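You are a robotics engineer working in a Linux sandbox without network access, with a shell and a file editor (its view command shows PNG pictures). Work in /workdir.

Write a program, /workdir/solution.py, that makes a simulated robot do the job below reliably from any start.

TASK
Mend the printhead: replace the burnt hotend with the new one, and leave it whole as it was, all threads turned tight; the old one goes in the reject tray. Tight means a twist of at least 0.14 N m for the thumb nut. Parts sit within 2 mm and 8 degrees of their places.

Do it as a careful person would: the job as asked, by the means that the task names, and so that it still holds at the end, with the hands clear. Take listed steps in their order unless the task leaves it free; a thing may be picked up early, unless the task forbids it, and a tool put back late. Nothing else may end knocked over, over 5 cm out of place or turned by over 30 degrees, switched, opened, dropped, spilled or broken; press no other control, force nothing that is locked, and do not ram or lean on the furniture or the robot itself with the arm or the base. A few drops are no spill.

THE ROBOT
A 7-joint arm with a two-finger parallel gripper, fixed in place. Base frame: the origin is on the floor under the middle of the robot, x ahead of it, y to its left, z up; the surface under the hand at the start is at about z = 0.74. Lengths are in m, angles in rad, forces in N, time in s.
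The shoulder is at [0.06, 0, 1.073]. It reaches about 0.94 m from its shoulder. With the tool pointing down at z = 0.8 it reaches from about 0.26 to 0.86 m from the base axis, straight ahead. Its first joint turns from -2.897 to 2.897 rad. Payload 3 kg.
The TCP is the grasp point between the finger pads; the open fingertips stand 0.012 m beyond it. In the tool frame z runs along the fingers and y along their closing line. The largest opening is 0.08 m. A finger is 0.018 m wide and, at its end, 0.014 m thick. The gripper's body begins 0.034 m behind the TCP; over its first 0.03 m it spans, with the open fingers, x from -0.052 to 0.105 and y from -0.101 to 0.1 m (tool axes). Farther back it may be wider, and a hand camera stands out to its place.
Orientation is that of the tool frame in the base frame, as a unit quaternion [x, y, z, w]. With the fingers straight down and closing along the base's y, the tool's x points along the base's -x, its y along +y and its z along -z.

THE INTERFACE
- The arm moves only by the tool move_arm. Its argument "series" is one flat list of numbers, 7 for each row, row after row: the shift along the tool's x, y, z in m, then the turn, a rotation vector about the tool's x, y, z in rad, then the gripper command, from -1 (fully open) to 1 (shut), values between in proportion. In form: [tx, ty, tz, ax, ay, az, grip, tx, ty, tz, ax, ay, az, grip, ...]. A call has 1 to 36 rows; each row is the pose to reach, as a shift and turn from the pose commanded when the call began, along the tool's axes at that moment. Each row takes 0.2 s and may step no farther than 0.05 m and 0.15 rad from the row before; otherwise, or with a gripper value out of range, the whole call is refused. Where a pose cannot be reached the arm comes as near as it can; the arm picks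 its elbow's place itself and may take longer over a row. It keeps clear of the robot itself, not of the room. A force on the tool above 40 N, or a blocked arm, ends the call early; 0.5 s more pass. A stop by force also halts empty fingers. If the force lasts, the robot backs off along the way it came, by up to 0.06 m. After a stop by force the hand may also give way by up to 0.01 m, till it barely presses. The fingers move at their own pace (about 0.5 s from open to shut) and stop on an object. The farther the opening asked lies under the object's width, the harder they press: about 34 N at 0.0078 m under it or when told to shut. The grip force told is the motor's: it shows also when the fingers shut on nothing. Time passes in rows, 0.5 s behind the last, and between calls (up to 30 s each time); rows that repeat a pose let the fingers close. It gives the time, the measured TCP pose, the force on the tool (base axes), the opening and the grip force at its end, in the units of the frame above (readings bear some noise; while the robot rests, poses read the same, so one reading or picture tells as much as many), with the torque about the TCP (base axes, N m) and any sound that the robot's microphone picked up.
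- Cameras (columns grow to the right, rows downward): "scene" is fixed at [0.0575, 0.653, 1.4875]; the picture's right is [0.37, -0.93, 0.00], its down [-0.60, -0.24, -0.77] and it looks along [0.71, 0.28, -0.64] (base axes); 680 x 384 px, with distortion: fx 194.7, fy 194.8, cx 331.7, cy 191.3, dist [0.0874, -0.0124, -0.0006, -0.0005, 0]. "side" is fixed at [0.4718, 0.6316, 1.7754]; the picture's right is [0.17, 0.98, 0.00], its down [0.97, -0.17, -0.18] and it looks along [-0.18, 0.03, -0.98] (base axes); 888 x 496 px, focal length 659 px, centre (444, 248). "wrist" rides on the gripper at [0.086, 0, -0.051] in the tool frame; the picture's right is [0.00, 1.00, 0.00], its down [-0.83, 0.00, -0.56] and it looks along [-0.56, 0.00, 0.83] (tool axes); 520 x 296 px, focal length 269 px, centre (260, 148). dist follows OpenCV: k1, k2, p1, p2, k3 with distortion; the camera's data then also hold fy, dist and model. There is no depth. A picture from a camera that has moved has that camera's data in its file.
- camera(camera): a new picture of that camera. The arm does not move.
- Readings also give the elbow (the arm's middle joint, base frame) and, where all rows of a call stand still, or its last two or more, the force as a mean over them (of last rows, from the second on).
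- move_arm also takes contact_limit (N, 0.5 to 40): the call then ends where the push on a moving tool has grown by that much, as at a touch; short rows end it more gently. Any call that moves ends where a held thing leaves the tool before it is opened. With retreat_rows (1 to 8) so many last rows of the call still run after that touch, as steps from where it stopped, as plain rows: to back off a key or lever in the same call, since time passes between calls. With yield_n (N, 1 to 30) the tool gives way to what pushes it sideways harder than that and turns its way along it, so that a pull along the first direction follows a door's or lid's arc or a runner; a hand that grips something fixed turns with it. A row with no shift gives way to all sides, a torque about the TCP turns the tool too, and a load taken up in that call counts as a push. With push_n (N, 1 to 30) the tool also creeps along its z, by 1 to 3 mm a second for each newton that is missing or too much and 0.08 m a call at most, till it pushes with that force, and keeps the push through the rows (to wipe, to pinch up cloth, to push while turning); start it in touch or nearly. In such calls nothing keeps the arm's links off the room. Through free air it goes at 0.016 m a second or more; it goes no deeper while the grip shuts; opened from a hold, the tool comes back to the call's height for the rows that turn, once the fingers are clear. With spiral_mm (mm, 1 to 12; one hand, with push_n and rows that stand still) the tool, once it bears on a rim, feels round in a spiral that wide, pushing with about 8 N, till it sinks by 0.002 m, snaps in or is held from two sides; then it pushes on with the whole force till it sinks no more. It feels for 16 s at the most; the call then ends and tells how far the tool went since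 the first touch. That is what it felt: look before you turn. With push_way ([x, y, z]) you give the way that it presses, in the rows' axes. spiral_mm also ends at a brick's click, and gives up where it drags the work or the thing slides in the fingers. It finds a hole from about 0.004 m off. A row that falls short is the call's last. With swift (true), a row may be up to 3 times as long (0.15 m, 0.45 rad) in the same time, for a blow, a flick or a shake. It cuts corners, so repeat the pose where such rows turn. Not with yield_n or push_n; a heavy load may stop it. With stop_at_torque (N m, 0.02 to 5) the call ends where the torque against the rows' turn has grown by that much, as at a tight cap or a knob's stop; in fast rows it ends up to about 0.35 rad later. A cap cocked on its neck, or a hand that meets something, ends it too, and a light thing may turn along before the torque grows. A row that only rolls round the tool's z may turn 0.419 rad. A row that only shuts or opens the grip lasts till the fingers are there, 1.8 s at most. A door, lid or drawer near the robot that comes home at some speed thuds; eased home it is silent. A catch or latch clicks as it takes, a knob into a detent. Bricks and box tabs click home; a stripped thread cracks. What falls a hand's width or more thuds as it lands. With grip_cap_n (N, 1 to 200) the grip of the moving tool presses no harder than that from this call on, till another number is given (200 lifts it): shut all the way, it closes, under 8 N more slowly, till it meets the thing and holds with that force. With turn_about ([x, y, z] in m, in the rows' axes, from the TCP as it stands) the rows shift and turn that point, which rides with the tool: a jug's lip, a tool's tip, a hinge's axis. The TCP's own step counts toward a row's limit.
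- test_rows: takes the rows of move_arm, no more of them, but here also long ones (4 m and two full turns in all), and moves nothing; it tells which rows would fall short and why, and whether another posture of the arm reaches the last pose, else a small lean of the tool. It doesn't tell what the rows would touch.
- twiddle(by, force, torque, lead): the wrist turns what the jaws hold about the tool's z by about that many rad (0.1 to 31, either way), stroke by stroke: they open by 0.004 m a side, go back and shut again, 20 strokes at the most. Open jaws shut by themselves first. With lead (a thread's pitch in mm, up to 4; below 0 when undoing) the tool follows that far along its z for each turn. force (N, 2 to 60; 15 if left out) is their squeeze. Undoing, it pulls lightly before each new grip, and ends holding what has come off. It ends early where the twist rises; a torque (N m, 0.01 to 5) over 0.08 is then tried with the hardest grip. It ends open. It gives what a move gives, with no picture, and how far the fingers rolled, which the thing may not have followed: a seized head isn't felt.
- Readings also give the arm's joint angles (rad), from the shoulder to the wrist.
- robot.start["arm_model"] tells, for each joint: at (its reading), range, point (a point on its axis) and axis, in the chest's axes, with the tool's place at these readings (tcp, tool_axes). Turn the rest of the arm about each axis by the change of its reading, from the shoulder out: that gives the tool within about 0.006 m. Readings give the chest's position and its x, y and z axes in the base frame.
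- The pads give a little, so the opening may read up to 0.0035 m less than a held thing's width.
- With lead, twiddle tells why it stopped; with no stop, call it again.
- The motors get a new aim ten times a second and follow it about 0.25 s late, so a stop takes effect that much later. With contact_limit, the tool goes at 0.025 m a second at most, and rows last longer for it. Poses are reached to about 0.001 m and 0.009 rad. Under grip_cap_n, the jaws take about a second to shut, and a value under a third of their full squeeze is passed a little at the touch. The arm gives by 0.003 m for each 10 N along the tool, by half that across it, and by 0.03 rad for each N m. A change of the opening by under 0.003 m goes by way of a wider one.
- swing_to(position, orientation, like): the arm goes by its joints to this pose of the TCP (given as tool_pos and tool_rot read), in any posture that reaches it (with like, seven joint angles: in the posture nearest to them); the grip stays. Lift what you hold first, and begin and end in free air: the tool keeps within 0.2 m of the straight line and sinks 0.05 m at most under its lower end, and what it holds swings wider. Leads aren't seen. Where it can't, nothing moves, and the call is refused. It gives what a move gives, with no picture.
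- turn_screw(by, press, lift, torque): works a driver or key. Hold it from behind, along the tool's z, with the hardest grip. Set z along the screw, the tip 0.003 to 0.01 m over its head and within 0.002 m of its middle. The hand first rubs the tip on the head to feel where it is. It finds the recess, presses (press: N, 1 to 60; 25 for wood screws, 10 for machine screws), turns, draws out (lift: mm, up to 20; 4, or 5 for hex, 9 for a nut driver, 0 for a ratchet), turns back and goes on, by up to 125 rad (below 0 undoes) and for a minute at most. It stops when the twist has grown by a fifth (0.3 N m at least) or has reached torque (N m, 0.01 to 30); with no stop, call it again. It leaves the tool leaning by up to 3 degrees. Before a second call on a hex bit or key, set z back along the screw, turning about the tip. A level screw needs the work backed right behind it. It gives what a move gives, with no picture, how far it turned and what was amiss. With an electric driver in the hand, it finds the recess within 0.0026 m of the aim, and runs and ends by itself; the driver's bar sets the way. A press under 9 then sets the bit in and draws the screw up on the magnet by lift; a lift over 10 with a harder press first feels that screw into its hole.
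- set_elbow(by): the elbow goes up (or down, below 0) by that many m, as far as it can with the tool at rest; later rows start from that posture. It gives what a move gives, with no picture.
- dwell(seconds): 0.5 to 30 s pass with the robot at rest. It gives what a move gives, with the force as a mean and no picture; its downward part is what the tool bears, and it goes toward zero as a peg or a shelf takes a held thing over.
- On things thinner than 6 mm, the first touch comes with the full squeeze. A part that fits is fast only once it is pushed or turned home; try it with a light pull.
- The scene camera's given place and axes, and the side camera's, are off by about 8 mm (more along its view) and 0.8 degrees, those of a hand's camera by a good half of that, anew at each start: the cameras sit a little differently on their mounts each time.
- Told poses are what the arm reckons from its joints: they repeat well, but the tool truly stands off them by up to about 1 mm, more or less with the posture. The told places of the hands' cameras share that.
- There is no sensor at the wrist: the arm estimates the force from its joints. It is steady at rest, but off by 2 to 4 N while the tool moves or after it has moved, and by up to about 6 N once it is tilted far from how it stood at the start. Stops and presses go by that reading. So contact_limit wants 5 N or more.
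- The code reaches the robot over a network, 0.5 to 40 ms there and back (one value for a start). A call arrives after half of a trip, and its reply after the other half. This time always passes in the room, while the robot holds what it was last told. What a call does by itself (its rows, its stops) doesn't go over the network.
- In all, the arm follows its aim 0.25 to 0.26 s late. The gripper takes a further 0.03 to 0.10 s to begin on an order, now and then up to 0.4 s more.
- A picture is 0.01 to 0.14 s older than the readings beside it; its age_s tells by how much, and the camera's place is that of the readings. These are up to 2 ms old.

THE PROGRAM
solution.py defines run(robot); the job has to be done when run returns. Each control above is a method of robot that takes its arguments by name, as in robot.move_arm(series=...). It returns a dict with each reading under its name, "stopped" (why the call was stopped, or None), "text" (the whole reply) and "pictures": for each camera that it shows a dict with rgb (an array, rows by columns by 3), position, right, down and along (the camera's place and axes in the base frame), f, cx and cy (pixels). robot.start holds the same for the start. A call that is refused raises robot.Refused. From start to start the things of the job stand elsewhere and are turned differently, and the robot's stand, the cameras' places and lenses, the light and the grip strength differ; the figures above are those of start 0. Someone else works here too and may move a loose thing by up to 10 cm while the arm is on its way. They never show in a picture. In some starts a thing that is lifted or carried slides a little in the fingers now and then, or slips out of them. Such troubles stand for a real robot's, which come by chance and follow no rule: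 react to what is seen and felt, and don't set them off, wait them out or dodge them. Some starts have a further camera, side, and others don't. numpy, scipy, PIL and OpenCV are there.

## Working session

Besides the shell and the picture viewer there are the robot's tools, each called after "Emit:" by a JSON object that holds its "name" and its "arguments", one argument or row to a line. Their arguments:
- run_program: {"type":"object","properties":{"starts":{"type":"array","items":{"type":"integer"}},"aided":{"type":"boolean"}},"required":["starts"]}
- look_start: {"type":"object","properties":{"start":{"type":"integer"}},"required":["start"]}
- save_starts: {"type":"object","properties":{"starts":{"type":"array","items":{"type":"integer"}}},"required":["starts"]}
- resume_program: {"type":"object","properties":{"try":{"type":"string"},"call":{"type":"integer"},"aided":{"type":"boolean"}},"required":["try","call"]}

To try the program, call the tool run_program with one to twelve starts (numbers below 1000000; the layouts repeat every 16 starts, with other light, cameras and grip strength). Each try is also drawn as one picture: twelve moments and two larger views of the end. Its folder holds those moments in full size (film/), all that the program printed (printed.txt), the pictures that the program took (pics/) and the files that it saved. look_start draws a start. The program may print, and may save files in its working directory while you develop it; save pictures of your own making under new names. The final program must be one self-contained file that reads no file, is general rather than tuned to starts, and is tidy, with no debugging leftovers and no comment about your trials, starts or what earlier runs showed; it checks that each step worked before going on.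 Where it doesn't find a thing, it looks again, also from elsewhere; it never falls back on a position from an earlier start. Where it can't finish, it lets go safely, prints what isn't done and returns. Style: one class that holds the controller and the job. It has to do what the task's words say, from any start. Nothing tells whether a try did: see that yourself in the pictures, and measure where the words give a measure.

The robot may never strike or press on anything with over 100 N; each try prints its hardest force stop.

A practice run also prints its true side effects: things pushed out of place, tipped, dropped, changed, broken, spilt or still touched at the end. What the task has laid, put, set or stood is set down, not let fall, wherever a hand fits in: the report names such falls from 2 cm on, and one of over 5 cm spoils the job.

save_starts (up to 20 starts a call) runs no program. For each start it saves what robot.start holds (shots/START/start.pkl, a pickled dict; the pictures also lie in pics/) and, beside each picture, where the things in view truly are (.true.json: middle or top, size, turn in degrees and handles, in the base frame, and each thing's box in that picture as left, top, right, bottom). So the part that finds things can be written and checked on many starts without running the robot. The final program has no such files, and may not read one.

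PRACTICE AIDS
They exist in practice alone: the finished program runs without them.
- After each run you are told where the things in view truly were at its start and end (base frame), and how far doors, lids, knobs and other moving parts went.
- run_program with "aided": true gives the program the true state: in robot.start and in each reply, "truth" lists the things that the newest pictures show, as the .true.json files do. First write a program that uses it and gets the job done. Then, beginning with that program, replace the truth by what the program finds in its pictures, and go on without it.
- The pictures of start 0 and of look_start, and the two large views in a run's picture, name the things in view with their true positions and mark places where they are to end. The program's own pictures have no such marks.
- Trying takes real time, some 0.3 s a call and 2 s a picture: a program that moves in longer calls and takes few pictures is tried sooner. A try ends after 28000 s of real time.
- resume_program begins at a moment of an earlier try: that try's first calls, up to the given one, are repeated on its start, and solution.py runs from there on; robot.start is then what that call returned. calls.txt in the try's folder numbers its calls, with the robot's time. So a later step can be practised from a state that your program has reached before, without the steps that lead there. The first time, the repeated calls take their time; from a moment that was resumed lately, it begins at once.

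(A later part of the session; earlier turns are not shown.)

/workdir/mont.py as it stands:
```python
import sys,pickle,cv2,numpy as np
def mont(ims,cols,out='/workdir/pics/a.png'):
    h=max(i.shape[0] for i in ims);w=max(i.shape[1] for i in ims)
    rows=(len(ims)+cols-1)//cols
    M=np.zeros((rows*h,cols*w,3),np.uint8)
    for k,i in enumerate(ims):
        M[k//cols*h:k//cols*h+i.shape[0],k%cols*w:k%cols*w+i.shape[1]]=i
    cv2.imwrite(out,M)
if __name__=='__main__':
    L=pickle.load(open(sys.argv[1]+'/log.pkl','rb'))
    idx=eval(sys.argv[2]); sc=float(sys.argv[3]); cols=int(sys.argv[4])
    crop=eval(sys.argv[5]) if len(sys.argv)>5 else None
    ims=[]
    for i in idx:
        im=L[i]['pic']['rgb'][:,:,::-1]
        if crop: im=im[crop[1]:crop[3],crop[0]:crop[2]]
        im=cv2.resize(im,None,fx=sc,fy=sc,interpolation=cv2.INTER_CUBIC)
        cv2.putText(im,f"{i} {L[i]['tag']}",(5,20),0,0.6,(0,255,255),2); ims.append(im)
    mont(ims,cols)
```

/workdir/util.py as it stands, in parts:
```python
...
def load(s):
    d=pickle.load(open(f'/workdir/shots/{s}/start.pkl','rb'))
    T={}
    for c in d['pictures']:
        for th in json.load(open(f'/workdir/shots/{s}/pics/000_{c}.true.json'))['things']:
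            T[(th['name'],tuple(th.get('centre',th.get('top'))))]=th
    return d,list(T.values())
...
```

```bash
cd /workdir && python3 -c "
import pickle
L=pickle.load(open('runs/004_start7/log.pkl','rb'))
for i,l in enumerate(L): print(i,l['tag'],l['read']['time'])
for i in (4,5,6): print(L[i]['read']['text']); print()
"; python3 mont.py runs/004_start7 "[0,1,2,4,5,6]" 1.8 2
```

```text
0 above 4.8
1 at 7.3
2 tw 72.2
3 tw 145.3
4 tw 176.1
5 lifted 177.6
6 lifted 179.8
7 put 184.5
8 put 186.0
9 above 186.7
10 at 189.2
11 tw 193.4
12 lifted 194.5
13 lifted 195.2
14 put 199.0
15 put 200.7
time: 176.1
tool_pos: [0.7563, 0.046, 0.8276]
tool_rot: [0.933, 0.361, 0.001, 0.001]
contact_force: [0.0, 1.2, -0.1]
moment: [-0.28, 0.08, -0.14]
width: 0.0206
gripper_force: 11.8
joint angles: [-0.459, 0.901, 0.651, 1.555, -0.648, 0.906, -3.461]
elbow: [0.3411, -0.083, 1.2179]
chest position: [-0.0002, -0.0001, 1.0731]
chest axes: [[1.0, 0.0, 0.0], [0.0, 1.0, 0.0], [0.0, 0.0, 1.0]]
fingers rolled: -6.283
strokes: 3
stopped: it has come off its thread and is still held

time: 177.6
tool_pos: [0.7553, 0.0444, 0.8572]
tool_rot: [0.933, 0.36, 0.001, 0.001]
contact_force: [0.4, 0.3, -0.3]
moment: [-0.12, -0.08, -0.04]
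width: 0.0206
gripper_force: 11.9
joint angles: [-0.48, 0.848, 0.677, 1.569, -0.621, 0.944, -3.475]
elbow: [0.3318, -0.0831, 1.234]
joints allow a turn about the tool's z of: [6.283, -0.175]
chest position: [-0.0002, -0.0001, 1.0731]
chest axes: [[1.0, 0.0, 0.0], [0.0, 1.0, 0.0], [0.0, 0.0, 1.0]]

time: 179.8
tool_pos: [0.729, 0.0309, 0.858]
tool_rot: [0.829, 0.559, 0.001, 0.001]
contact_force: [-1.4, 0.9, -0.8]
moment: [-0.07, -0.2, 0.1]
width: 0.0206
gripper_force: 12.4
joint angles: [-0.934, 1.456, 1.461, 1.635, -1.464, 1.454, -3.639]
elbow: [0.313, -0.204, 1.1]
out of reach, approached as far as the arm can: row 4 (row 4: joint 7 at its end (1 is at the shoulder); short by 0.006 m and 0.087 rad)
joints allow a turn about the tool's z of: [5.76, 0.0]
chest position: [-0.0002, -0.0001, 1.0731]
chest axes: [[1.0, 0.0, 0.0], [0.0, 1.0, 0.0], [0.0, 0.0, 1.0]]
```

View /workdir/pics/a.png

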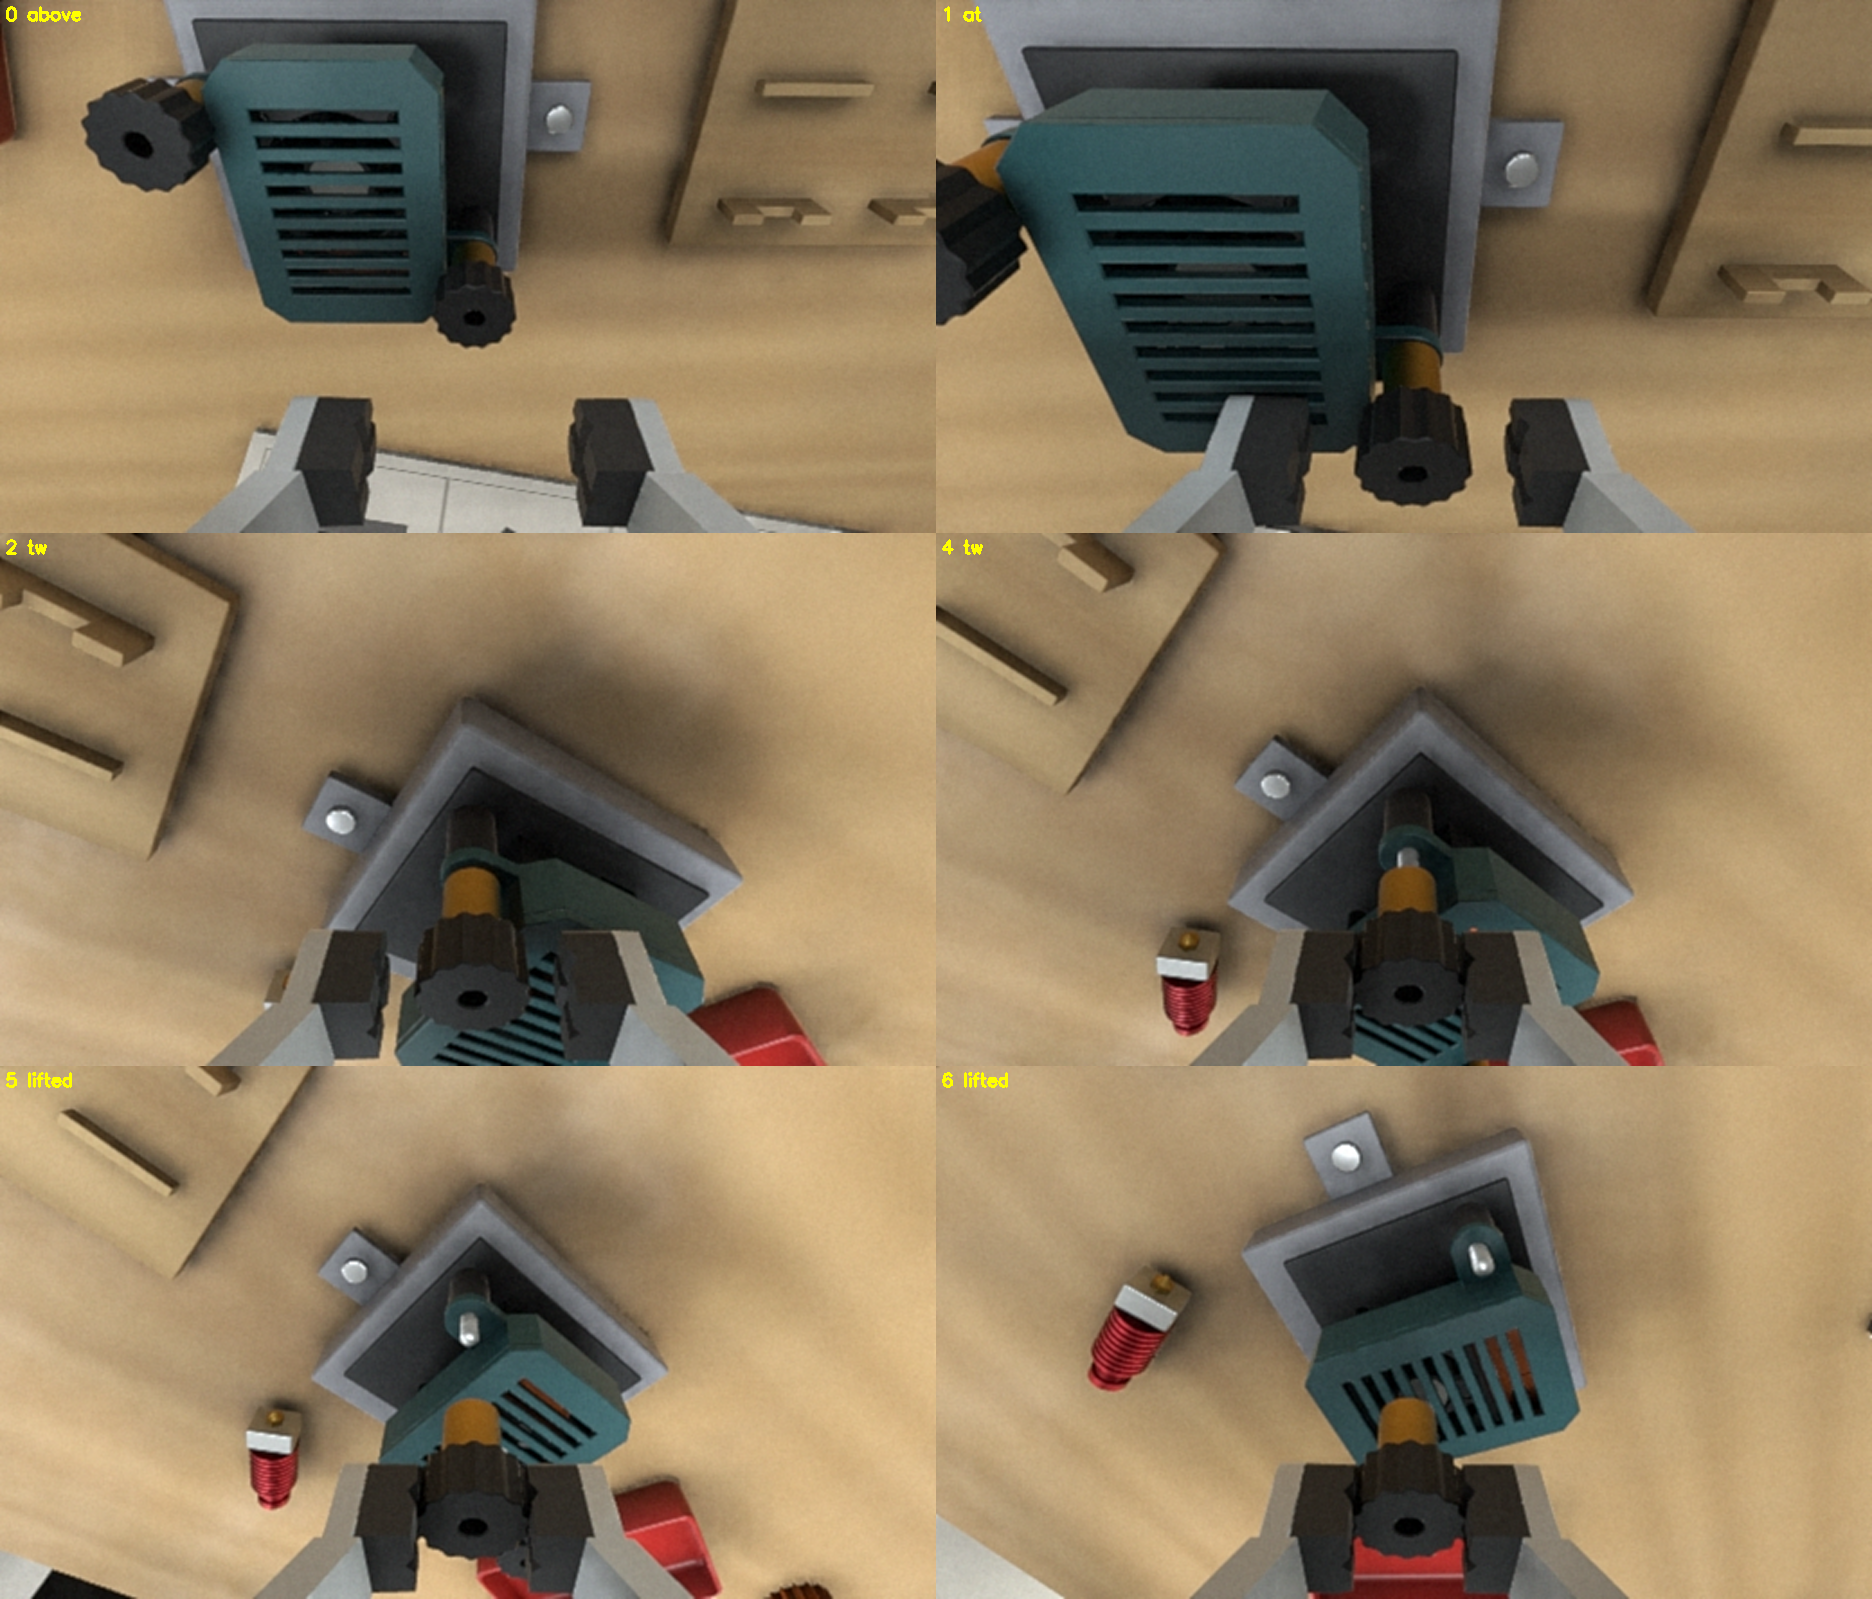

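```bash
cd /workdir && cat > dev/base.py <<'E'
import numpy as np, pickle, os, time
from scipy.spatial.transform import Rotation as Rot
def Rz(a):
    c,s=np.cos(a),np.sin(a); return np.array([[c,-s,0],[s,c,0],[0,0,1.]])
FLIP=np.diag([-1.,1,-1])
def down(yaw,tilt=(0,0)):
    return Rz(yaw)@FLIP@Rot.from_rotvec([tilt[0],tilt[1],0]).as_matrix()
class Dev:
    def __init__(s,robot):
        s.r=robot; s.last=robot.start; s.truth=robot.start.get('truth'); s.n=0; s.log=[]
        s.g=-1.; s.sync()
    def meas(s):
        return np.array(s.last['tool_pos']),Rot.from_quat(s.last['tool_rot']).as_matrix()
    def sync(s):
        s.p,s.R=s.meas()
        q=Rot.from_matrix(s.R@FLIP).as_quat(); y=2*np.arctan2(q[2],q[3])
        g=np.arctan2(s.p[1],s.p[0]-0.06)-s.last['joint angles'][6]
        s.yaw=y+2*np.pi*np.round((g-y)/2/np.pi)
        s.tilt=Rot.from_matrix((Rz(s.yaw)@FLIP).T@s.R).as_rotvec()[:2]
    def take(s,o,tag=''):
        s.last=o
        if o.get('truth'): s.truth=o['truth']
        known=('time','tool_pos','tool_rot','contact_force','moment','width','gripper_force','joint','elbow','chest','stops so')
        print(tag,'t',o.get('time'),o.get('tool_pos'),'F',o.get('contact_force'),'M',o.get('moment'),'w',o.get('width'),o.get('gripper_force'),'j7',o['joint angles'][6],[l for l in o['text'].split('\n') if not l.startswith(known)])
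        return o
    def gw(s,w): return float(np.clip(1-2*w/0.08,-1,1))
    def go(s,p=None,yaw=None,tilt=None,w=None,step=0.04,astep=0.14,hold=0,tag='go',**kw):
        p=s.p if p is None else np.array(p,float); yaw=s.yaw if yaw is None else yaw; tilt=s.tilt if tilt is None else np.array(tilt,float)
        if w is not None: s.g=s.gw(w)
        while True:
            n=max(1,int(np.ceil(max(np.linalg.norm(p-s.p)/step,np.hypot(yaw-s.yaw,np.linalg.norm(tilt-s.tilt))/astep)-1e-9)))
            m=min(n,20)
            P=[(s.p+(p-s.p)*k/n,s.yaw+(yaw-s.yaw)*k/n,s.tilt+(tilt-s.tilt)*k/n) for k in range(1,m+1)]
            rows=[list(s.R.T@(a-s.p))+list(Rot.from_matrix(s.R.T@down(b,c)).as_rotvec())+[s.g] for a,b,c in P]
            if m==n: rows+=[rows[-1]]*hold
            o=s.take(s.r.move_arm(series=[float(x) for r in rows for x in r],**kw),tag)
            if 'out of reach' in o['text']: raise RuntimeError('reach')
            if o['stopped']:
                if 'on the row' in o['stopped']:
                    u=(p-s.p)/np.linalg.norm(p-s.p); s.p=s.p+u*(u@(s.meas()[0]-s.p))
                else: s.sync()
                return o
            s.p,s.yaw,s.tilt=P[-1]; s.R=down(s.yaw,s.tilt)
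            if m==n: return o
    def roll(s,seq,**kw):
        rows=[];y=s.yaw
        for kind,v in seq:
            if kind=='w': s.g=s.gw(v); rows.append([0,0,0,0,0,-(y-s.yaw),s.g])
            else:
                n=int(np.ceil(abs(v-y)/0.415))
                rows+=[[0,0,0,0,0,-(y+(v-y)*k/n-s.yaw),s.g] for k in range(1,n+1)]; y=v
        o=s.take(s.r.move_arm(series=[float(x) for r in rows for x in r],**kw),'roll')
        if 'out of reach' in o['text']: raise RuntimeError('reach')
        if o['stopped']: s.sync()
        else: s.yaw=y; s.R=down(s.yaw,s.tilt)
        return o
    def snap(s,tag,cam='wrist'):
        o=s.r.camera(camera=cam)
        if o.get('truth'): s.truth=o['truth']
        pic=o['pictures'][cam]
        s.log.append(dict(tag=tag,cam=cam,pic=pic,read={k:v for k,v in s.last.items() if k not in('pictures',)},cmd=(s.p,s.R),truth=o.get('truth')))
        pickle.dump(s.log,open('log.pkl','wb'))
        return pic
    def thing(s,name):
        T=s.truth['things'] if isinstance(s.truth,dict) else s.truth
        return [t for t in T if t['name']==name]
    def show(s,name):
        print('   ',name,[(t['centre'],t['yaw'],t['tilt']) for t in s.thing(name)])
    def look(s,tag,X,yaw,pitch,dist):
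        R=down(yaw,(0,pitch))
        p=X-R@(np.array([0.086,0,-0.051])+np.array([-0.56,0,0.83])*dist)
        s.go(p,yaw,(0,pitch),hold=1); s.snap(tag)
E
cat > dev/e3.py <<'E'
def run(robot):
    d=Dev(robot)
    c=d.thing('slatted cowl')[0]; yaw=np.radians(c['yaw']); C=np.array(c['centre']); C[2]=0
    H=lambda x,y,z: C+Rz(yaw)@np.array([x,y,z])
    psi=yaw+np.pi/2
    d.go(H(0,-0.07,0.95),psi,(0,0))
    N=[np.array(t['centre']) for t in d.thing('thumb nut')]
    for i,n in enumerate(N):
        lo,hi=psi-1.5,psi+3.0
        d.go([n[0],n[1],0.86],lo,w=0.034,hold=1)
        z=0.815
        d.go([n[0],n[1],z],hold=1,step=0.015)
        for k in range(12):
            if k<6:
                d.roll([('w',0),('y',hi),('w',0.034),('y',lo)],grip_cap_n=30); z+=0.0005
                d.go([n[0],n[1],z]) if k%2 else None
                continue
            d.roll([('w',0),('y',hi)])
            o=d.go([n[0],n[1],z+0.008],contact_limit=5,step=0.002,tag='pull')
            d.snap('pull'); d.show('thumb nut')
            if not o['stopped']: break
            z+=0.0005
            d.go([n[0],n[1],z],w=0.034)
            d.roll([('y',lo)])
        d.go([n[0],n[1],0.86],hold=1,step=0.01)
        P=H(0.04-0.06*i,-0.19,0)
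        d.go([P[0],P[1],0.86],psi,hold=1); d.snap('lifted');d.show('thumb nut')
        d.go([P[0],P[1],0.775],hold=1,step=0.02)
        d.go([P[0],P[1],0.76],hold=1,contact_limit=5,step=0.002)
        d.go(w=0.04,hold=1); d.snap('put')
        d.go([P[0],P[1],0.86],hold=1); d.snap('put');d.show('thumb nut')
    X=H(0,0,0.78)
    d.go(H(0,0,0.86),psi,w=0.08)
    d.look('cowl',X,psi,0,0.145)
    d.look('cowl',X,psi+1.57,0,0.145)
    d.look('cowl',X,psi+1.57,-0.35,0.15)
    d.go(H(0,0,0.84),psi,(0,0))
    d.go(H(0,0,0.80),w=0.075,step=0.01,hold=1); d.snap('cowl')
    d.go(w=0.0,hold=1,grip_cap_n=20); d.snap('cowl')
    d.go(H(0,0,0.86),step=0.01,hold=1); d.snap('cowl'); d.show('slatted cowl')
    d.go(H(-0.13,-0.13,0.86))
    d.go(H(-0.13,-0.13,0.77),step=0.02)
    d.go(H(-0.13,-0.13,0.75),contact_limit=5,step=0.002)
    d.go(w=0.08,hold=1)
    d.go(H(-0.13,-0.13,0.86)); d.snap('cowl'); d.show('slatted cowl')
    X=H(0,0,0.775)
    for a,pt,ds in((0,0,0.135),(0,0.4,0.13),(0.8,0,0.135),(1.57,0,0.135),(1.57,0.5,0.135),(1.57,0,0.135),(1.57,-0.4,0.14),(2.3,0,0.135),(3.14,0,0.135)):
        d.look('fan',X,psi+a,pt,ds)
E
cat dev/base.py dev/e3.py > solution.py
```

```text
(no output)
```

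Emit:
{"name": "run_program", "arguments": {
  "starts": [7],
  "aided": true
}}

```text
start 7: the program ran to its end; ended at 193 s after 107 calls; force stops 0; side effects: none; picture: runs/005_start7/film.png
truly, at the start (base frame, m): new hotend middle [0.619, 0.045, 0.751], turned 120.0 degrees; hotend clamp middle [0.754, 0.01, 0.783], turned -90.0 degrees; cooling fan middle [0.726, 0.01, 0.792], turned -90.0 degrees; slatted cowl middle [0.733, 0.01, 0.791], turned -90.0 degrees; thumb nut middle [0.756, 0.045, 0.8], turned -90.0 degrees; thumb nut middle [0.71, -0.025, 0.8], turned -90.0 degrees; burnt hotend middle [0.732, 0.01, 0.776], turned -90.0 degrees; head tray top [0.667, -0.138, 0.744], turned -21.0 degrees; levelling knob middle [0.315, 0.362, 0.747], turned 0.0 degrees; levelling knob middle [0.315, 0.442, 0.747], turned 0.0 degrees; rail wheel middle [0.37, 0.518, 0.745], turned 0.0 degrees; levelling knob middle [0.23, 0.362, 0.747], turned 0.0 degrees; rail wheel middle [0.315, 0.518, 0.745], turned 0.0 degrees; levelling knob middle [0.23, 0.442, 0.747], turned 0.0 degrees; rail wheel middle [0.26, 0.518, 0.745], turned 0.0 degrees; tall bed spacer middle [0.358, 0.58, 0.749], turned 0.0 degrees
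truly, at the end (base frame, m): new hotend middle [0.619, 0.045, 0.751], turned 120.0 degrees; hotend clamp middle [0.754, 0.01, 0.783], turned -90.0 degrees; cooling fan middle [0.726, 0.01, 0.792], turned -90.0 degrees; slatted cowl middle [0.604, 0.139, 0.749], turned -90.0 degrees; thumb nut middle [0.542, -0.03, 0.754], turned -133.0 degrees; thumb nut middle [0.541, 0.029, 0.754], turned -163.0 degrees; burnt hotend middle [0.732, 0.01, 0.776], turned -90.0 degrees; head tray top [0.667, -0.138, 0.744], turned -21.0 degrees; reject tray middle [0.667, -0.138, 0.752], turned -21.0 degrees; hotend rest middle [0.725, 0.18, 0.752], turned -90.0 degrees; planet gear middle [0.72, -0.285, 0.747], turned -56.0 degrees; printhead leaflet middle [1.044, 0.105, 0.873], turned -106.0 degrees; planet gear middle [0.735, -0.36, 0.747], turned -73.0 degrees; ring gear middle [0.86, -0.365, 0.747], turned -90.0 degrees
2 []
go t 157.6 [0.7374, 0.0104, 0.8492] F [-0.9, 0.6, 1.1] M [0.04, -0.17, 0.13] w 0.0795 0.0 j7 0.075 []
go t 160.8 [0.7324, 0.0143, 0.8491] F [-0.6, 1.8, -1.0] M [-0.19, -0.05, -0.03] w 0.0795 0.0 j7 -1.339 []
go t 162.1 [0.7324, -0.0127, 0.8491] F [-0.2, 0.5, -0.9] M [-0.18, 0.18, 0.24] w 0.0795 0.0 j7 -1.655 []
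go t 165.0 [0.7325, 0.0096, 0.8397] F [-0.5, 0.1, -0.2] M [-0.13, -0.07, 0.01] w 0.0795 0.1 j7 0.042 []
go t 166.5 [0.732, 0.0096, 0.7996] F [-1.5, 1.3, 0.3] M [-0.26, -0.02, 0.18] w 0.0755 0.0 j7 0.037 []
go t 168.4 [0.732, 0.0099, 0.7994] F [-1.0, 1.4, 0.8] M [-0.19, -0.04, 0.16] w 0.0526 20.2 j7 0.037 ['mean force: [-1.34, 1.29, 0.64]']
go t 170.4 [0.7322, 0.0103, 0.8595] F [-1.0, 0.7, -0.4] M [-0.16, -0.04, -0.1] w 0.0526 20.4 j7 0.033 []
    slatted cowl [([0.733, 0.009, 0.851], -90.0, 0)]
go t 171.9 [0.6021, 0.1395, 0.8597] F [-0.7, 0.4, -2.3] M [-0.09, 0.08, 0.13] w 0.0526 20.2 j7 0.288 []
go t 173.4 [0.6028, 0.1402, 0.7701] F [-0.7, 1.4, -0.4] M [-0.23, -0.27, 0.0] w 0.0526 20.2 j7 0.307 []
go t 175.6 [0.6029, 0.1403, 0.7573] F [0.5, 1.4, 1.0] M [-0.19, 0.01, -0.08] w 0.0526 20.5 j7 0.309 ["stopped in row 8: the force on the tool changed by as much as was asked; the commanded pose now lies on the row's line, as far along as the tool got"]
go t 176.7 [0.6029, 0.1403, 0.7573] F [0.0, 1.6, 1.0] M [-0.26, 0.06, -0.1] w 0.0796 0.1 j7 0.309 ['mean force: [0.17, 1.49, 1.07]']
go t 177.8 [0.6017, 0.1399, 0.8596] F [-0.5, 0.0, -1.6] M [0.07, 0.01, -0.04] w 0.0796 0.1 j7 0.286 []
    slatted cowl [([0.604, 0.139, 0.749], -90.0, 0)]
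go t 179.6 [0.7426, 0.0095, 0.8363] F [-0.8, 0.9, 0.9] M [-0.23, -0.17, 0.04] w 0.0796 0.1 j7 0.03 []
go t 180.9 [0.7669, 0.0106, 0.8228] F [-0.3, 1.4, -0.6] M [-0.31, -0.12, 0.28] w 0.0796 0.0 j7 0.021 []
go t 183.1 [0.7401, 0.0175, 0.8364] F [-0.2, 1.9, -1.4] M [-0.44, 0.08, 0.0] w 0.0796 0.1 j7 -0.677 []
go t 185.0 [0.7325, 0.0208, 0.8359] F [0.6, 0.6, -0.5] M [-0.18, 0.16, 0.08] w 0.0796 0.0 j7 -1.36 []
go t 186.5 [0.7324, 0.0487, 0.8235] F [1.4, 2.4, 0.7] M [-0.21, 0.16, -0.1] w 0.0796 0.1 j7 -0.97 []
go t 188.1 [0.7325, 0.0207, 0.8365] F [-0.8, 2.3, -0.4] M [-0.27, -0.08, -0.11] w 0.0796 0.1 j7 -1.367 []
go t 189.4 [0.733, -0.0085, 0.8383] F [0.1, 1.4, -0.8] M [-0.16, 0.11, -0.03] w 0.0796 0.2 j7 -1.721 []
go t 191.3 [0.7259, 0.0185, 0.836] F [-0.1, 0.9, -0.5] M [-0.02, -0.01, -0.13] w 0.0796 0.1 j7 -2.018 []
go t 193.2 [0.7225, 0.0099, 0.8362] F [-0.5, -0.5, 0.6] M [-0.09, -0.05, 0.06] w 0.0796 0.1 j7 -2.787 []
```

```bash
cd /workdir && cat runs/005_start7/printed.txt | cut -c1-220 | head -48; tail -3 runs/005_start7/calls.txt
```

```text
go t 3.1 [0.6629, 0.0094, 0.9502] F [0.0, 0.5, 0.1] M [-0.29, 0.15, -0.02] w 0.08 0.0 j7 -0.105 []
go t 6.1 [0.7554, 0.0451, 0.86] F [-0.2, 1.1, 0.1] M [-0.14, -0.04, 0.0] w 0.0337 0.0 j7 1.304 []
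go t 7.4 [0.7554, 0.045, 0.8148] F [-0.4, 0.8, 0.7] M [-0.14, -0.01, -0.04] w 0.0337 0.1 j7 1.288 []
roll t 13.3 [0.7556, 0.0455, 0.8153] F [-1.1, 2.9, -1.4] M [-0.48, -0.03, 0.01] w 0.0338 0.0 j7 1.29 []
roll t 19.2 [0.7557, 0.0443, 0.8154] F [-0.3, 0.5, -0.3] M [-0.23, 0.08, 0.06] w 0.0337 0.0 j7 1.293 []
go t 19.9 [0.7555, 0.0448, 0.8162] F [-1.0, 0.7, -0.2] M [-0.16, -0.09, 0.0] w 0.0337 0.1 j7 1.286 []
roll t 25.8 [0.7552, 0.0453, 0.8165] F [0.3, 0.3, 0.2] M [-0.18, 0.15, 0.01] w 0.0345 0.0 j7 1.292 []
roll t 31.7 [0.7559, 0.0443, 0.8162] F [-0.4, 0.5, -0.6] M [-0.2, -0.04, 0.02] w 0.034 0.0 j7 1.292 []
go t 32.4 [0.7557, 0.045, 0.8168] F [-1.0, 0.1, 0.2] M [0.09, -0.06, -0.01] w 0.034 0.1 j7 1.283 []
roll t 38.4 [0.7555, 0.0453, 0.8171] F [0.0, 2.2, 0.0] M [-0.3, 0.06, 0.15] w 0.0346 0.1 j7 1.283 []
roll t 44.3 [0.7555, 0.0448, 0.817] F [-0.1, -0.1, -0.5] M [-0.2, 0.02, 0.19] w 0.034 0.1 j7 1.288 []
go t 45.0 [0.7554, 0.0452, 0.8182] F [-0.3, 1.3, -0.4] M [-0.19, 0.02, 0.07] w 0.034 0.0 j7 1.279 []
roll t 48.7 [0.7563, 0.0457, 0.819] F [2.1, 3.0, 2.2] M [-0.25, -0.15, 0.06] w 0.0206 24.2 j7 -2.756 []
pull t 49.7 [0.7563, 0.0457, 0.819] F [0.8, 1.6, 0.9] M [-0.23, -0.01, 0.04] w 0.0205 23.8 j7 -2.756 ["stopped in row 3: the force on the tool changed by as much as was asked; the commanded pose now lies on the row's lin
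    thumb nut [([0.756, 0.045, 0.804], -115.0, 0), ([0.71, -0.025, 0.8], -90.0, 0)]
go t 50.6 [0.7552, 0.0453, 0.8192] F [0.0, 1.2, 1.3] M [-0.22, 0.07, -0.03] w 0.0335 0.1 j7 -2.754 []
roll t 53.3 [0.7557, 0.0448, 0.8188] F [-0.2, 0.1, -1.2] M [-0.06, 0.04, 0.14] w 0.0335 0.0 j7 1.297 []
roll t 56.6 [0.7555, 0.0456, 0.8195] F [-2.9, 3.6, 3.5] M [-0.06, -0.11, 0.04] w 0.021 27.2 j7 -2.752 []
pull t 57.8 [0.7555, 0.0456, 0.8195] F [-1.2, 2.5, 0.5] M [-0.12, -0.17, 0.16] w 0.021 27.4 j7 -2.752 ["stopped in row 3: the force on the tool changed by as much as was asked; the commanded pose now lies on the row's li
    thumb nut [([0.756, 0.045, 0.805], 142.0, 0), ([0.71, -0.025, 0.8], -90.0, 0)]
go t 59.0 [0.7557, 0.0449, 0.8193] F [-0.8, 1.6, 0.5] M [-0.38, -0.02, 0.11] w 0.034 0.0 j7 -2.752 []
roll t 61.7 [0.7557, 0.0448, 0.8193] F [-1.1, 0.8, 0.4] M [-0.22, -0.13, 0.07] w 0.034 0.1 j7 1.293 []
roll t 65.1 [0.7559, 0.0456, 0.8199] F [1.2, 3.5, 1.6] M [-0.37, -0.03, 0.09] w 0.0205 27.1 j7 -2.751 []
pull t 66.4 [0.7557, 0.0453, 0.8271] F [-0.6, 0.5, -0.4] M [-0.09, 0.13, 0.01] w 0.0205 26.9 j7 -2.747 []
    thumb nut [([0.755, 0.044, 0.813], 39.0, 0), ([0.71, -0.025, 0.8], -90.0, 0)]
go t 68.0 [0.7555, 0.0448, 0.8596] F [-0.9, 2.1, -1.0] M [-0.43, -0.03, 0.17] w 0.0205 26.8 j7 -2.754 []
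go t 72.5 [0.5624, -0.0234, 0.8603] F [0.7, 0.5, -0.5] M [-0.03, 0.26, 0.11] w 0.0205 26.9 j7 -0.353 []
go t 73.6 [0.5424, -0.0299, 0.8602] F [0.3, 1.6, -0.8] M [-0.24, -0.07, 0.12] w 0.0205 27.1 j7 -0.108 []
    thumb nut [([0.542, -0.031, 0.846], -132.0, 1), ([0.71, -0.025, 0.8], -90.0, 0)]
go t 75.3 [0.5425, -0.0295, 0.7757] F [-1.4, 1.6, 0.0] M [-0.24, -0.22, 0.22] w 0.0205 26.4 j7 -0.175 []
go t 76.9 [0.5424, -0.0298, 0.769] F [-0.4, 1.6, 1.6] M [-0.16, 0.05, 0.0] w 0.0205 27.0 j7 -0.178 ["stopped in row 6: the force on the tool changed by as much as was asked; the commanded pose now lies on the row's line,
go t 78.0 [0.5424, -0.0298, 0.769] F [0.0, 1.6, 0.8] M [-0.19, 0.12, 0.01] w 0.0395 0.0 j7 -0.178 ['mean force: [0.09, 1.64, 0.79]']
go t 79.4 [0.5426, -0.0303, 0.8599] F [0.5, 1.7, -0.8] M [-0.29, 0.06, 0.24] w 0.0395 0.1 j7 -0.113 []
    thumb nut [([0.542, -0.03, 0.754], -133.0, 0), ([0.71, -0.025, 0.8], -90.0, 0)]
go t 82.3 [0.7094, -0.0251, 0.8602] F [-1.5, 1.7, 0.5] M [-0.24, 0.08, 0.08] w 0.0335 0.1 j7 1.285 []
go t 83.6 [0.7093, -0.0245, 0.8149] F [0.3, 1.4, -0.9] M [-0.24, 0.04, 0.15] w 0.0335 0.0 j7 1.262 []
roll t 89.7 [0.709, -0.0248, 0.8153] F [0.3, 2.3, 0.2] M [-0.4, -0.04, -0.09] w 0.0339 0.2 j7 1.251 []
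roll t 95.6 [0.7095, -0.0257, 0.8146] F [-0.6, 0.3, -0.3] M [-0.15, 0.03, 0.07] w 0.034 0.0 j7 1.269 []
go t 96.3 [0.7096, -0.0248, 0.8158] F [-1.1, 1.7, 0.1] M [-0.42, -0.08, -0.07] w 0.034 0.0 j7 1.264 []
roll t 102.0 [0.7097, -0.025, 0.8156] F [-1.0, 0.9, -1.2] M [-0.21, -0.13, 0.06] w 0.0336 0.1 j7 1.271 []
roll t 107.9 [0.7091, -0.0252, 0.8158] F [-0.2, 0.8, 0.0] M [-0.25, 0.0, 0.06] w 0.0335 0.0 j7 1.26 []
go t 108.6 [0.7093, -0.0246, 0.8168] F [-0.7, 0.4, -0.3] M [-0.2, 0.02, -0.06] w 0.0335 0.2 j7 1.253 []
roll t 114.5 [0.7096, -0.0246, 0.8169] F [0.3, 0.5, 0.5] M [-0.11, 0.01, 0.05] w 0.0335 0.1 j7 1.267 []
roll t 120.5 [0.7091, -0.0253, 0.8167] F [-0.3, 1.3, -0.7] M [-0.18, 0.0, 0.0] w 0.034 0.1 j7 1.265 []
go t 121.2 [0.7092, -0.025, 0.8178] F [-0.7, 0.8, -1.3] M [-0.13, -0.14, -0.04] w 0.034 0.0 j7 1.258 []
roll t 124.7 [0.71, -0.0244, 0.8188] F [0.6, 3.0, 1.0] M [-0.15, -0.05, 0.14] w 0.0205 27.1 j7 -2.726 []
pull t 125.7 [0.71, -0.0244, 0.8188] F [-0.6, 1.2, 0.1] M [-0.16, -0.13, 0.15] w 0.0205 26.7 j7 -2.726 ["stopped in row 3: the force on the tool changed by as much as was asked; the commanded pose now lies on the row's l
    thumb nut [([0.542, -0.03, 0.754], -133.0, 0), ([0.71, -0.025, 0.804], -146.0, 0)]
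105 191.3 s camera
106 193.2 s move_arm
107 193.2 s camera
```

```bash
cd /workdir && python3 -c "
import pickle
L=pickle.load(open('runs/005_start7/log.pkl','rb'))
print([(i,l['tag']) for i,l in enumerate(L)])
"; python3 mont.py runs/005_start7 "[-9,-8,-7,-6,-3,-1]" 3.2 2 "(130,40,390,250)"
```

```text
[(0, 'pull'), (1, 'pull'), (2, 'pull'), (3, 'lifted'), (4, 'put'), (5, 'put'), (6, 'pull'), (7, 'pull'), (8, 'pull'), (9, 'lifted'), (10, 'put'), (11, 'put'), (12, 'cowl'), (13, 'cowl'), (14, 'cowl'), (15, 'cowl'), (16, 'cowl'), (17, 'cowl'), (18, 'cowl'), (19, 'fan'), (20, 'fan'), (21, 'fan'), (22, 'fan'), (23, 'fan'), (24, 'fan'), (25, 'fan'), (26, 'fan'), (27, 'fan')]
```

View /workdir/pics/a.png

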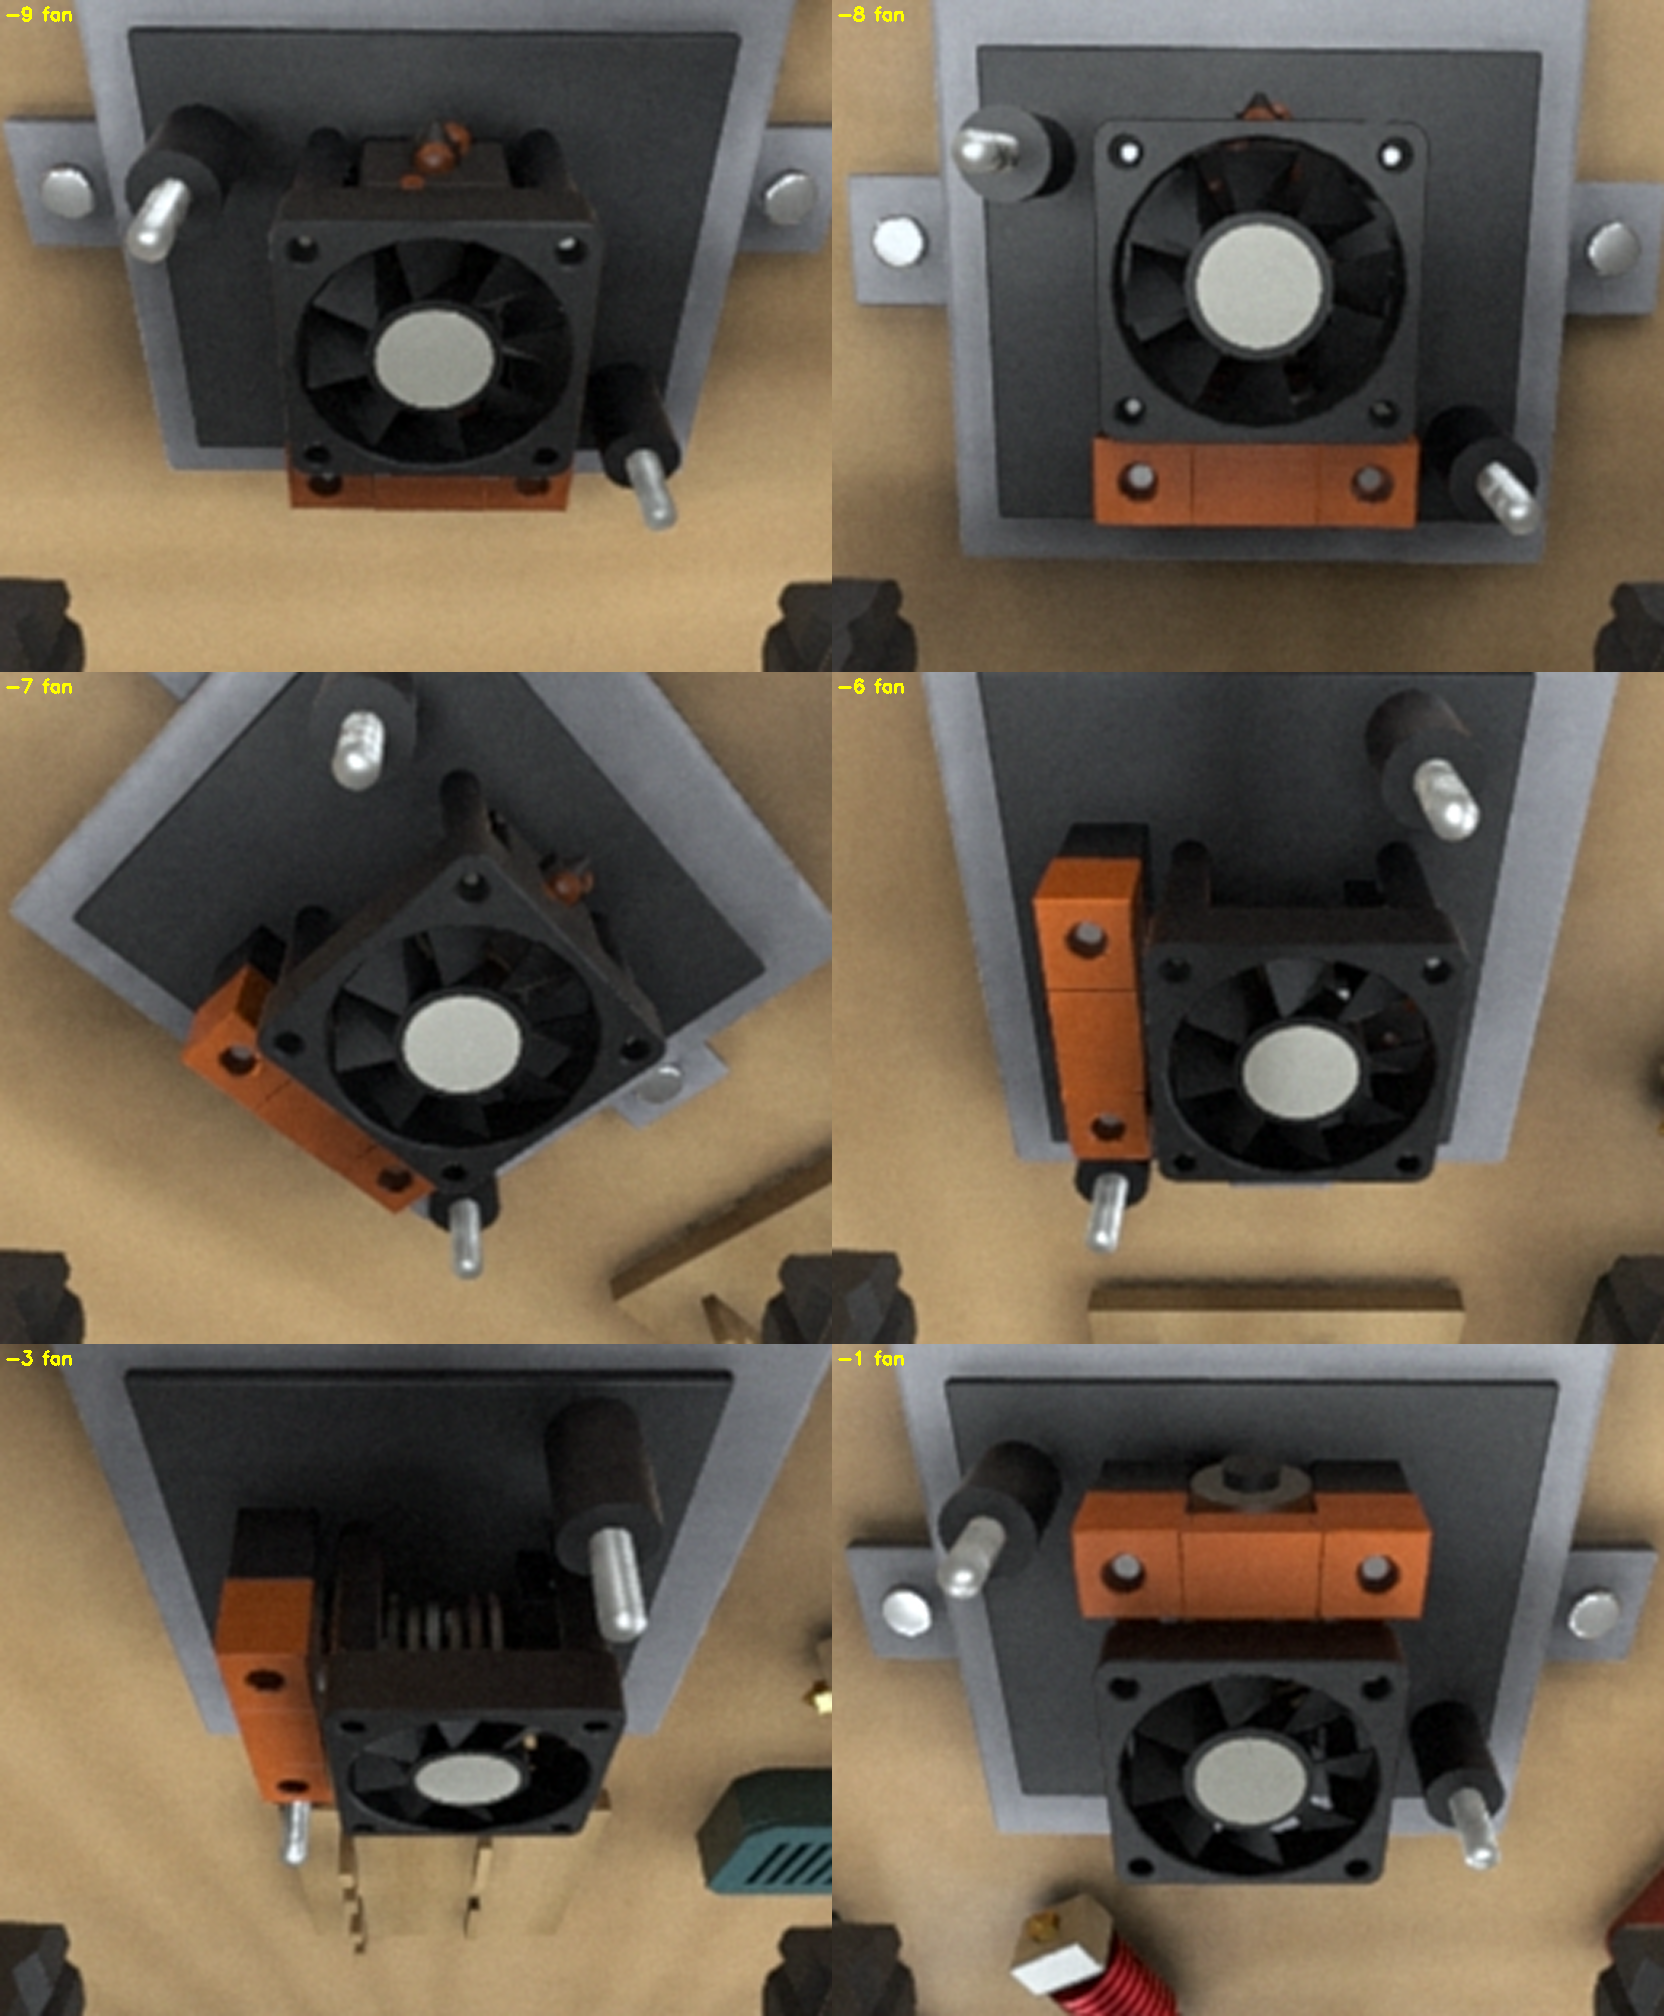

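```bash
cd /workdir && sed -i "s/        print(tag,'t',o.get/        if True: pr(tag,'t',o.get/" dev/base.py && sed -i "s/^FLIP=/def pr(*a):\n    open('moves.txt','a').write(' '.join(map(str,a))+'\\\\n')\nFLIP=/" dev/base.py && cat > dev/e4.py <<'E'
def run(robot):
    d=Dev(robot)
    yaw=-np.pi/2; C=np.array([0.7327,0.01,0])
    H=lambda x,y,z: C+Rz(yaw)@np.array([x,y,z])
    psi=yaw+np.pi/2
    d.go(H(0,0,0.85),psi,(0,0),w=0.05)
    d.go(H(0,-0.005,0.7995),step=0.01,hold=1,contact_limit=6); d.snap('fan')
    d.go(w=0.0,hold=1,grip_cap_n=15); d.snap('fan')
    d.go(H(0,-0.005,0.86),step=0.01,hold=1); d.snap('fan'); d.show('cooling fan')
    d.go(H(-0.13,-0.21,0.86))
    d.go(H(-0.13,-0.21,0.765),step=0.02)
    d.go(H(-0.13,-0.21,0.745),contact_limit=5,step=0.002)
    d.go(w=0.08,hold=1)
    d.go(H(-0.13,-0.21,0.86)); d.snap('fan'); d.show('cooling fan')
    X=H(0,0,0.775)
    for a,pt,ds in((0,0,0.13),(0,0.4,0.125),(0.8,0,0.13),(1.57,0,0.13),(1.57,0.5,0.13),(1.57,0,0.13),(1.57,-0.4,0.135),(2.3,0,0.13),(3.14,0,0.13),(3.14,-0.4,0.135)):
        d.look('clamp',X,psi+a,pt,ds)
    d.go(H(0,0,0.86),psi+1.57,(0,0))
E
cat dev/base.py dev/e4.py > solution.py
```

```text
(no output)
```

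Emit:
{"name": "resume_program", "arguments": {
  "try": "005_start7",
  "call": 106,
  "aided": true
}}

```text
start 7: the program ran to its end; ended at 234 s after 35 calls; force stops 0; side effects: none; picture: runs/006_start7/film.png
truly, at the start (base frame, m): new hotend middle [0.619, 0.045, 0.751], turned 120.0 degrees; hotend clamp middle [0.754, 0.01, 0.783], turned -90.0 degrees; cooling fan middle [0.726, 0.01, 0.792], turned -90.0 degrees; slatted cowl middle [0.733, 0.01, 0.791], turned -90.0 degrees; thumb nut middle [0.756, 0.045, 0.8], turned -90.0 degrees; thumb nut middle [0.71, -0.025, 0.8], turned -90.0 degrees; burnt hotend middle [0.732, 0.01, 0.776], turned -90.0 degrees; head tray top [0.667, -0.138, 0.744], turned -21.0 degrees; levelling knob middle [0.315, 0.362, 0.747], turned 0.0 degrees; levelling knob middle [0.315, 0.442, 0.747], turned 0.0 degrees; rail wheel middle [0.37, 0.518, 0.745], turned 0.0 degrees; levelling knob middle [0.23, 0.362, 0.747], turned 0.0 degrees; rail wheel middle [0.315, 0.518, 0.745], turned 0.0 degrees; levelling knob middle [0.23, 0.442, 0.747], turned 0.0 degrees; rail wheel middle [0.26, 0.518, 0.745], turned 0.0 degrees; tall bed spacer middle [0.358, 0.58, 0.749], turned 0.0 degrees
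truly, at the end (base frame, m): new hotend middle [0.619, 0.045, 0.751], turned 120.0 degrees; hotend clamp middle [0.754, 0.01, 0.783], turned -90.0 degrees; cooling fan middle [0.521, 0.138, 0.745], turned -90.0 degrees; slatted cowl middle [0.604, 0.139, 0.749], turned -90.0 degrees; thumb nut middle [0.542, -0.03, 0.754], turned -133.0 degrees; thumb nut middle [0.541, 0.029, 0.754], turned -163.0 degrees; burnt hotend middle [0.732, 0.01, 0.776], turned -90.0 degrees; head tray top [0.667, -0.138, 0.744], turned -21.0 degrees; reject tray middle [0.667, -0.138, 0.752], turned -21.0 degrees; hotend rest middle [0.725, 0.18, 0.752], turned -90.0 degrees; planet gear middle [0.72, -0.285, 0.747], turned -56.0 degrees; printhead leaflet middle [1.044, 0.105, 0.873], turned -106.0 degrees; planet gear middle [0.735, -0.36, 0.747], turned -73.0 degrees; ring gear middle [0.86, -0.365, 0.747], turned -90.0 degrees
    cooling fan [([0.727, 0.009, 0.853], -90.0, 0)]
    cooling fan [([0.521, 0.138, 0.745], -90.0, 0)]
```

```bash
cd /workdir && ls runs; R=$(ls -d runs/* | tail -1); head -10 $R/moves.txt | cut -c1-200; python3 mont.py $R "[4,5,7,8,10,12]" 3.2 2 "(130,40,390,250)"
```

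```text
002_start7
003_start7
004_start7
005_start7
006_start7
go t 197.8 [0.731, 0.0107, 0.8484] F [-0.2, 0.0, -1.4] M [-0.01, -0.02, 0.03] w 0.0496 0.1 j7 -0.328 []
go t 198.9 [0.7321, 0.0102, 0.8497] F [-1.4, 0.9, -0.2] M [-0.23, -0.07, -0.05] w 0.0496 0.1 j7 0.03 []
go t 201.6 [0.727, 0.0101, 0.7993] F [-0.4, 0.8, 0.3] M [-0.08, -0.09, 0.01] w 0.0496 0.0 j7 0.03 []
go t 203.4 [0.7269, 0.0103, 0.7994] F [-0.7, 0.4, 0.3] M [-0.08, -0.11, 0.02] w 0.039 11.9 j7 0.03 ['mean force: [-0.52, 0.62, 0.29]']
go t 205.5 [0.7273, 0.0102, 0.86] F [-1.0, 2.7, -1.4] M [-0.24, -0.31, -0.14] w 0.039 12.5 j7 0.026 []
go t 207.4 [0.5219, 0.1388, 0.8599] F [0.3, 1.9, 0.5] M [-0.2, 0.23, 0.03] w 0.039 11.9 j7 0.319 []
go t 208.9 [0.5219, 0.1392, 0.765] F [0.3, 0.7, 0.6] M [-0.14, 0.04, -0.06] w 0.039 11.9 j7 0.36 []
go t 211.2 [0.5219, 0.1387, 0.7529] F [-1.6, 1.5, 0.4] M [-0.23, -0.29, -0.02] w 0.039 11.9 j7 0.361 ["stopped in row 9: the force on the tool changed by as much as was asked; the commanded pose now l
go t 212.3 [0.5219, 0.1386, 0.7531] F [-0.7, 0.3, 0.6] M [-0.16, -0.21, -0.02] w 0.0795 0.1 j7 0.37 ['mean force: [-1.32, 0.69, 0.66]']
go t 213.4 [0.522, 0.1394, 0.8595] F [0.2, 1.2, -2.0] M [-0.16, 0.28, 0.15] w 0.0796 0.1 j7 0.326 []
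```

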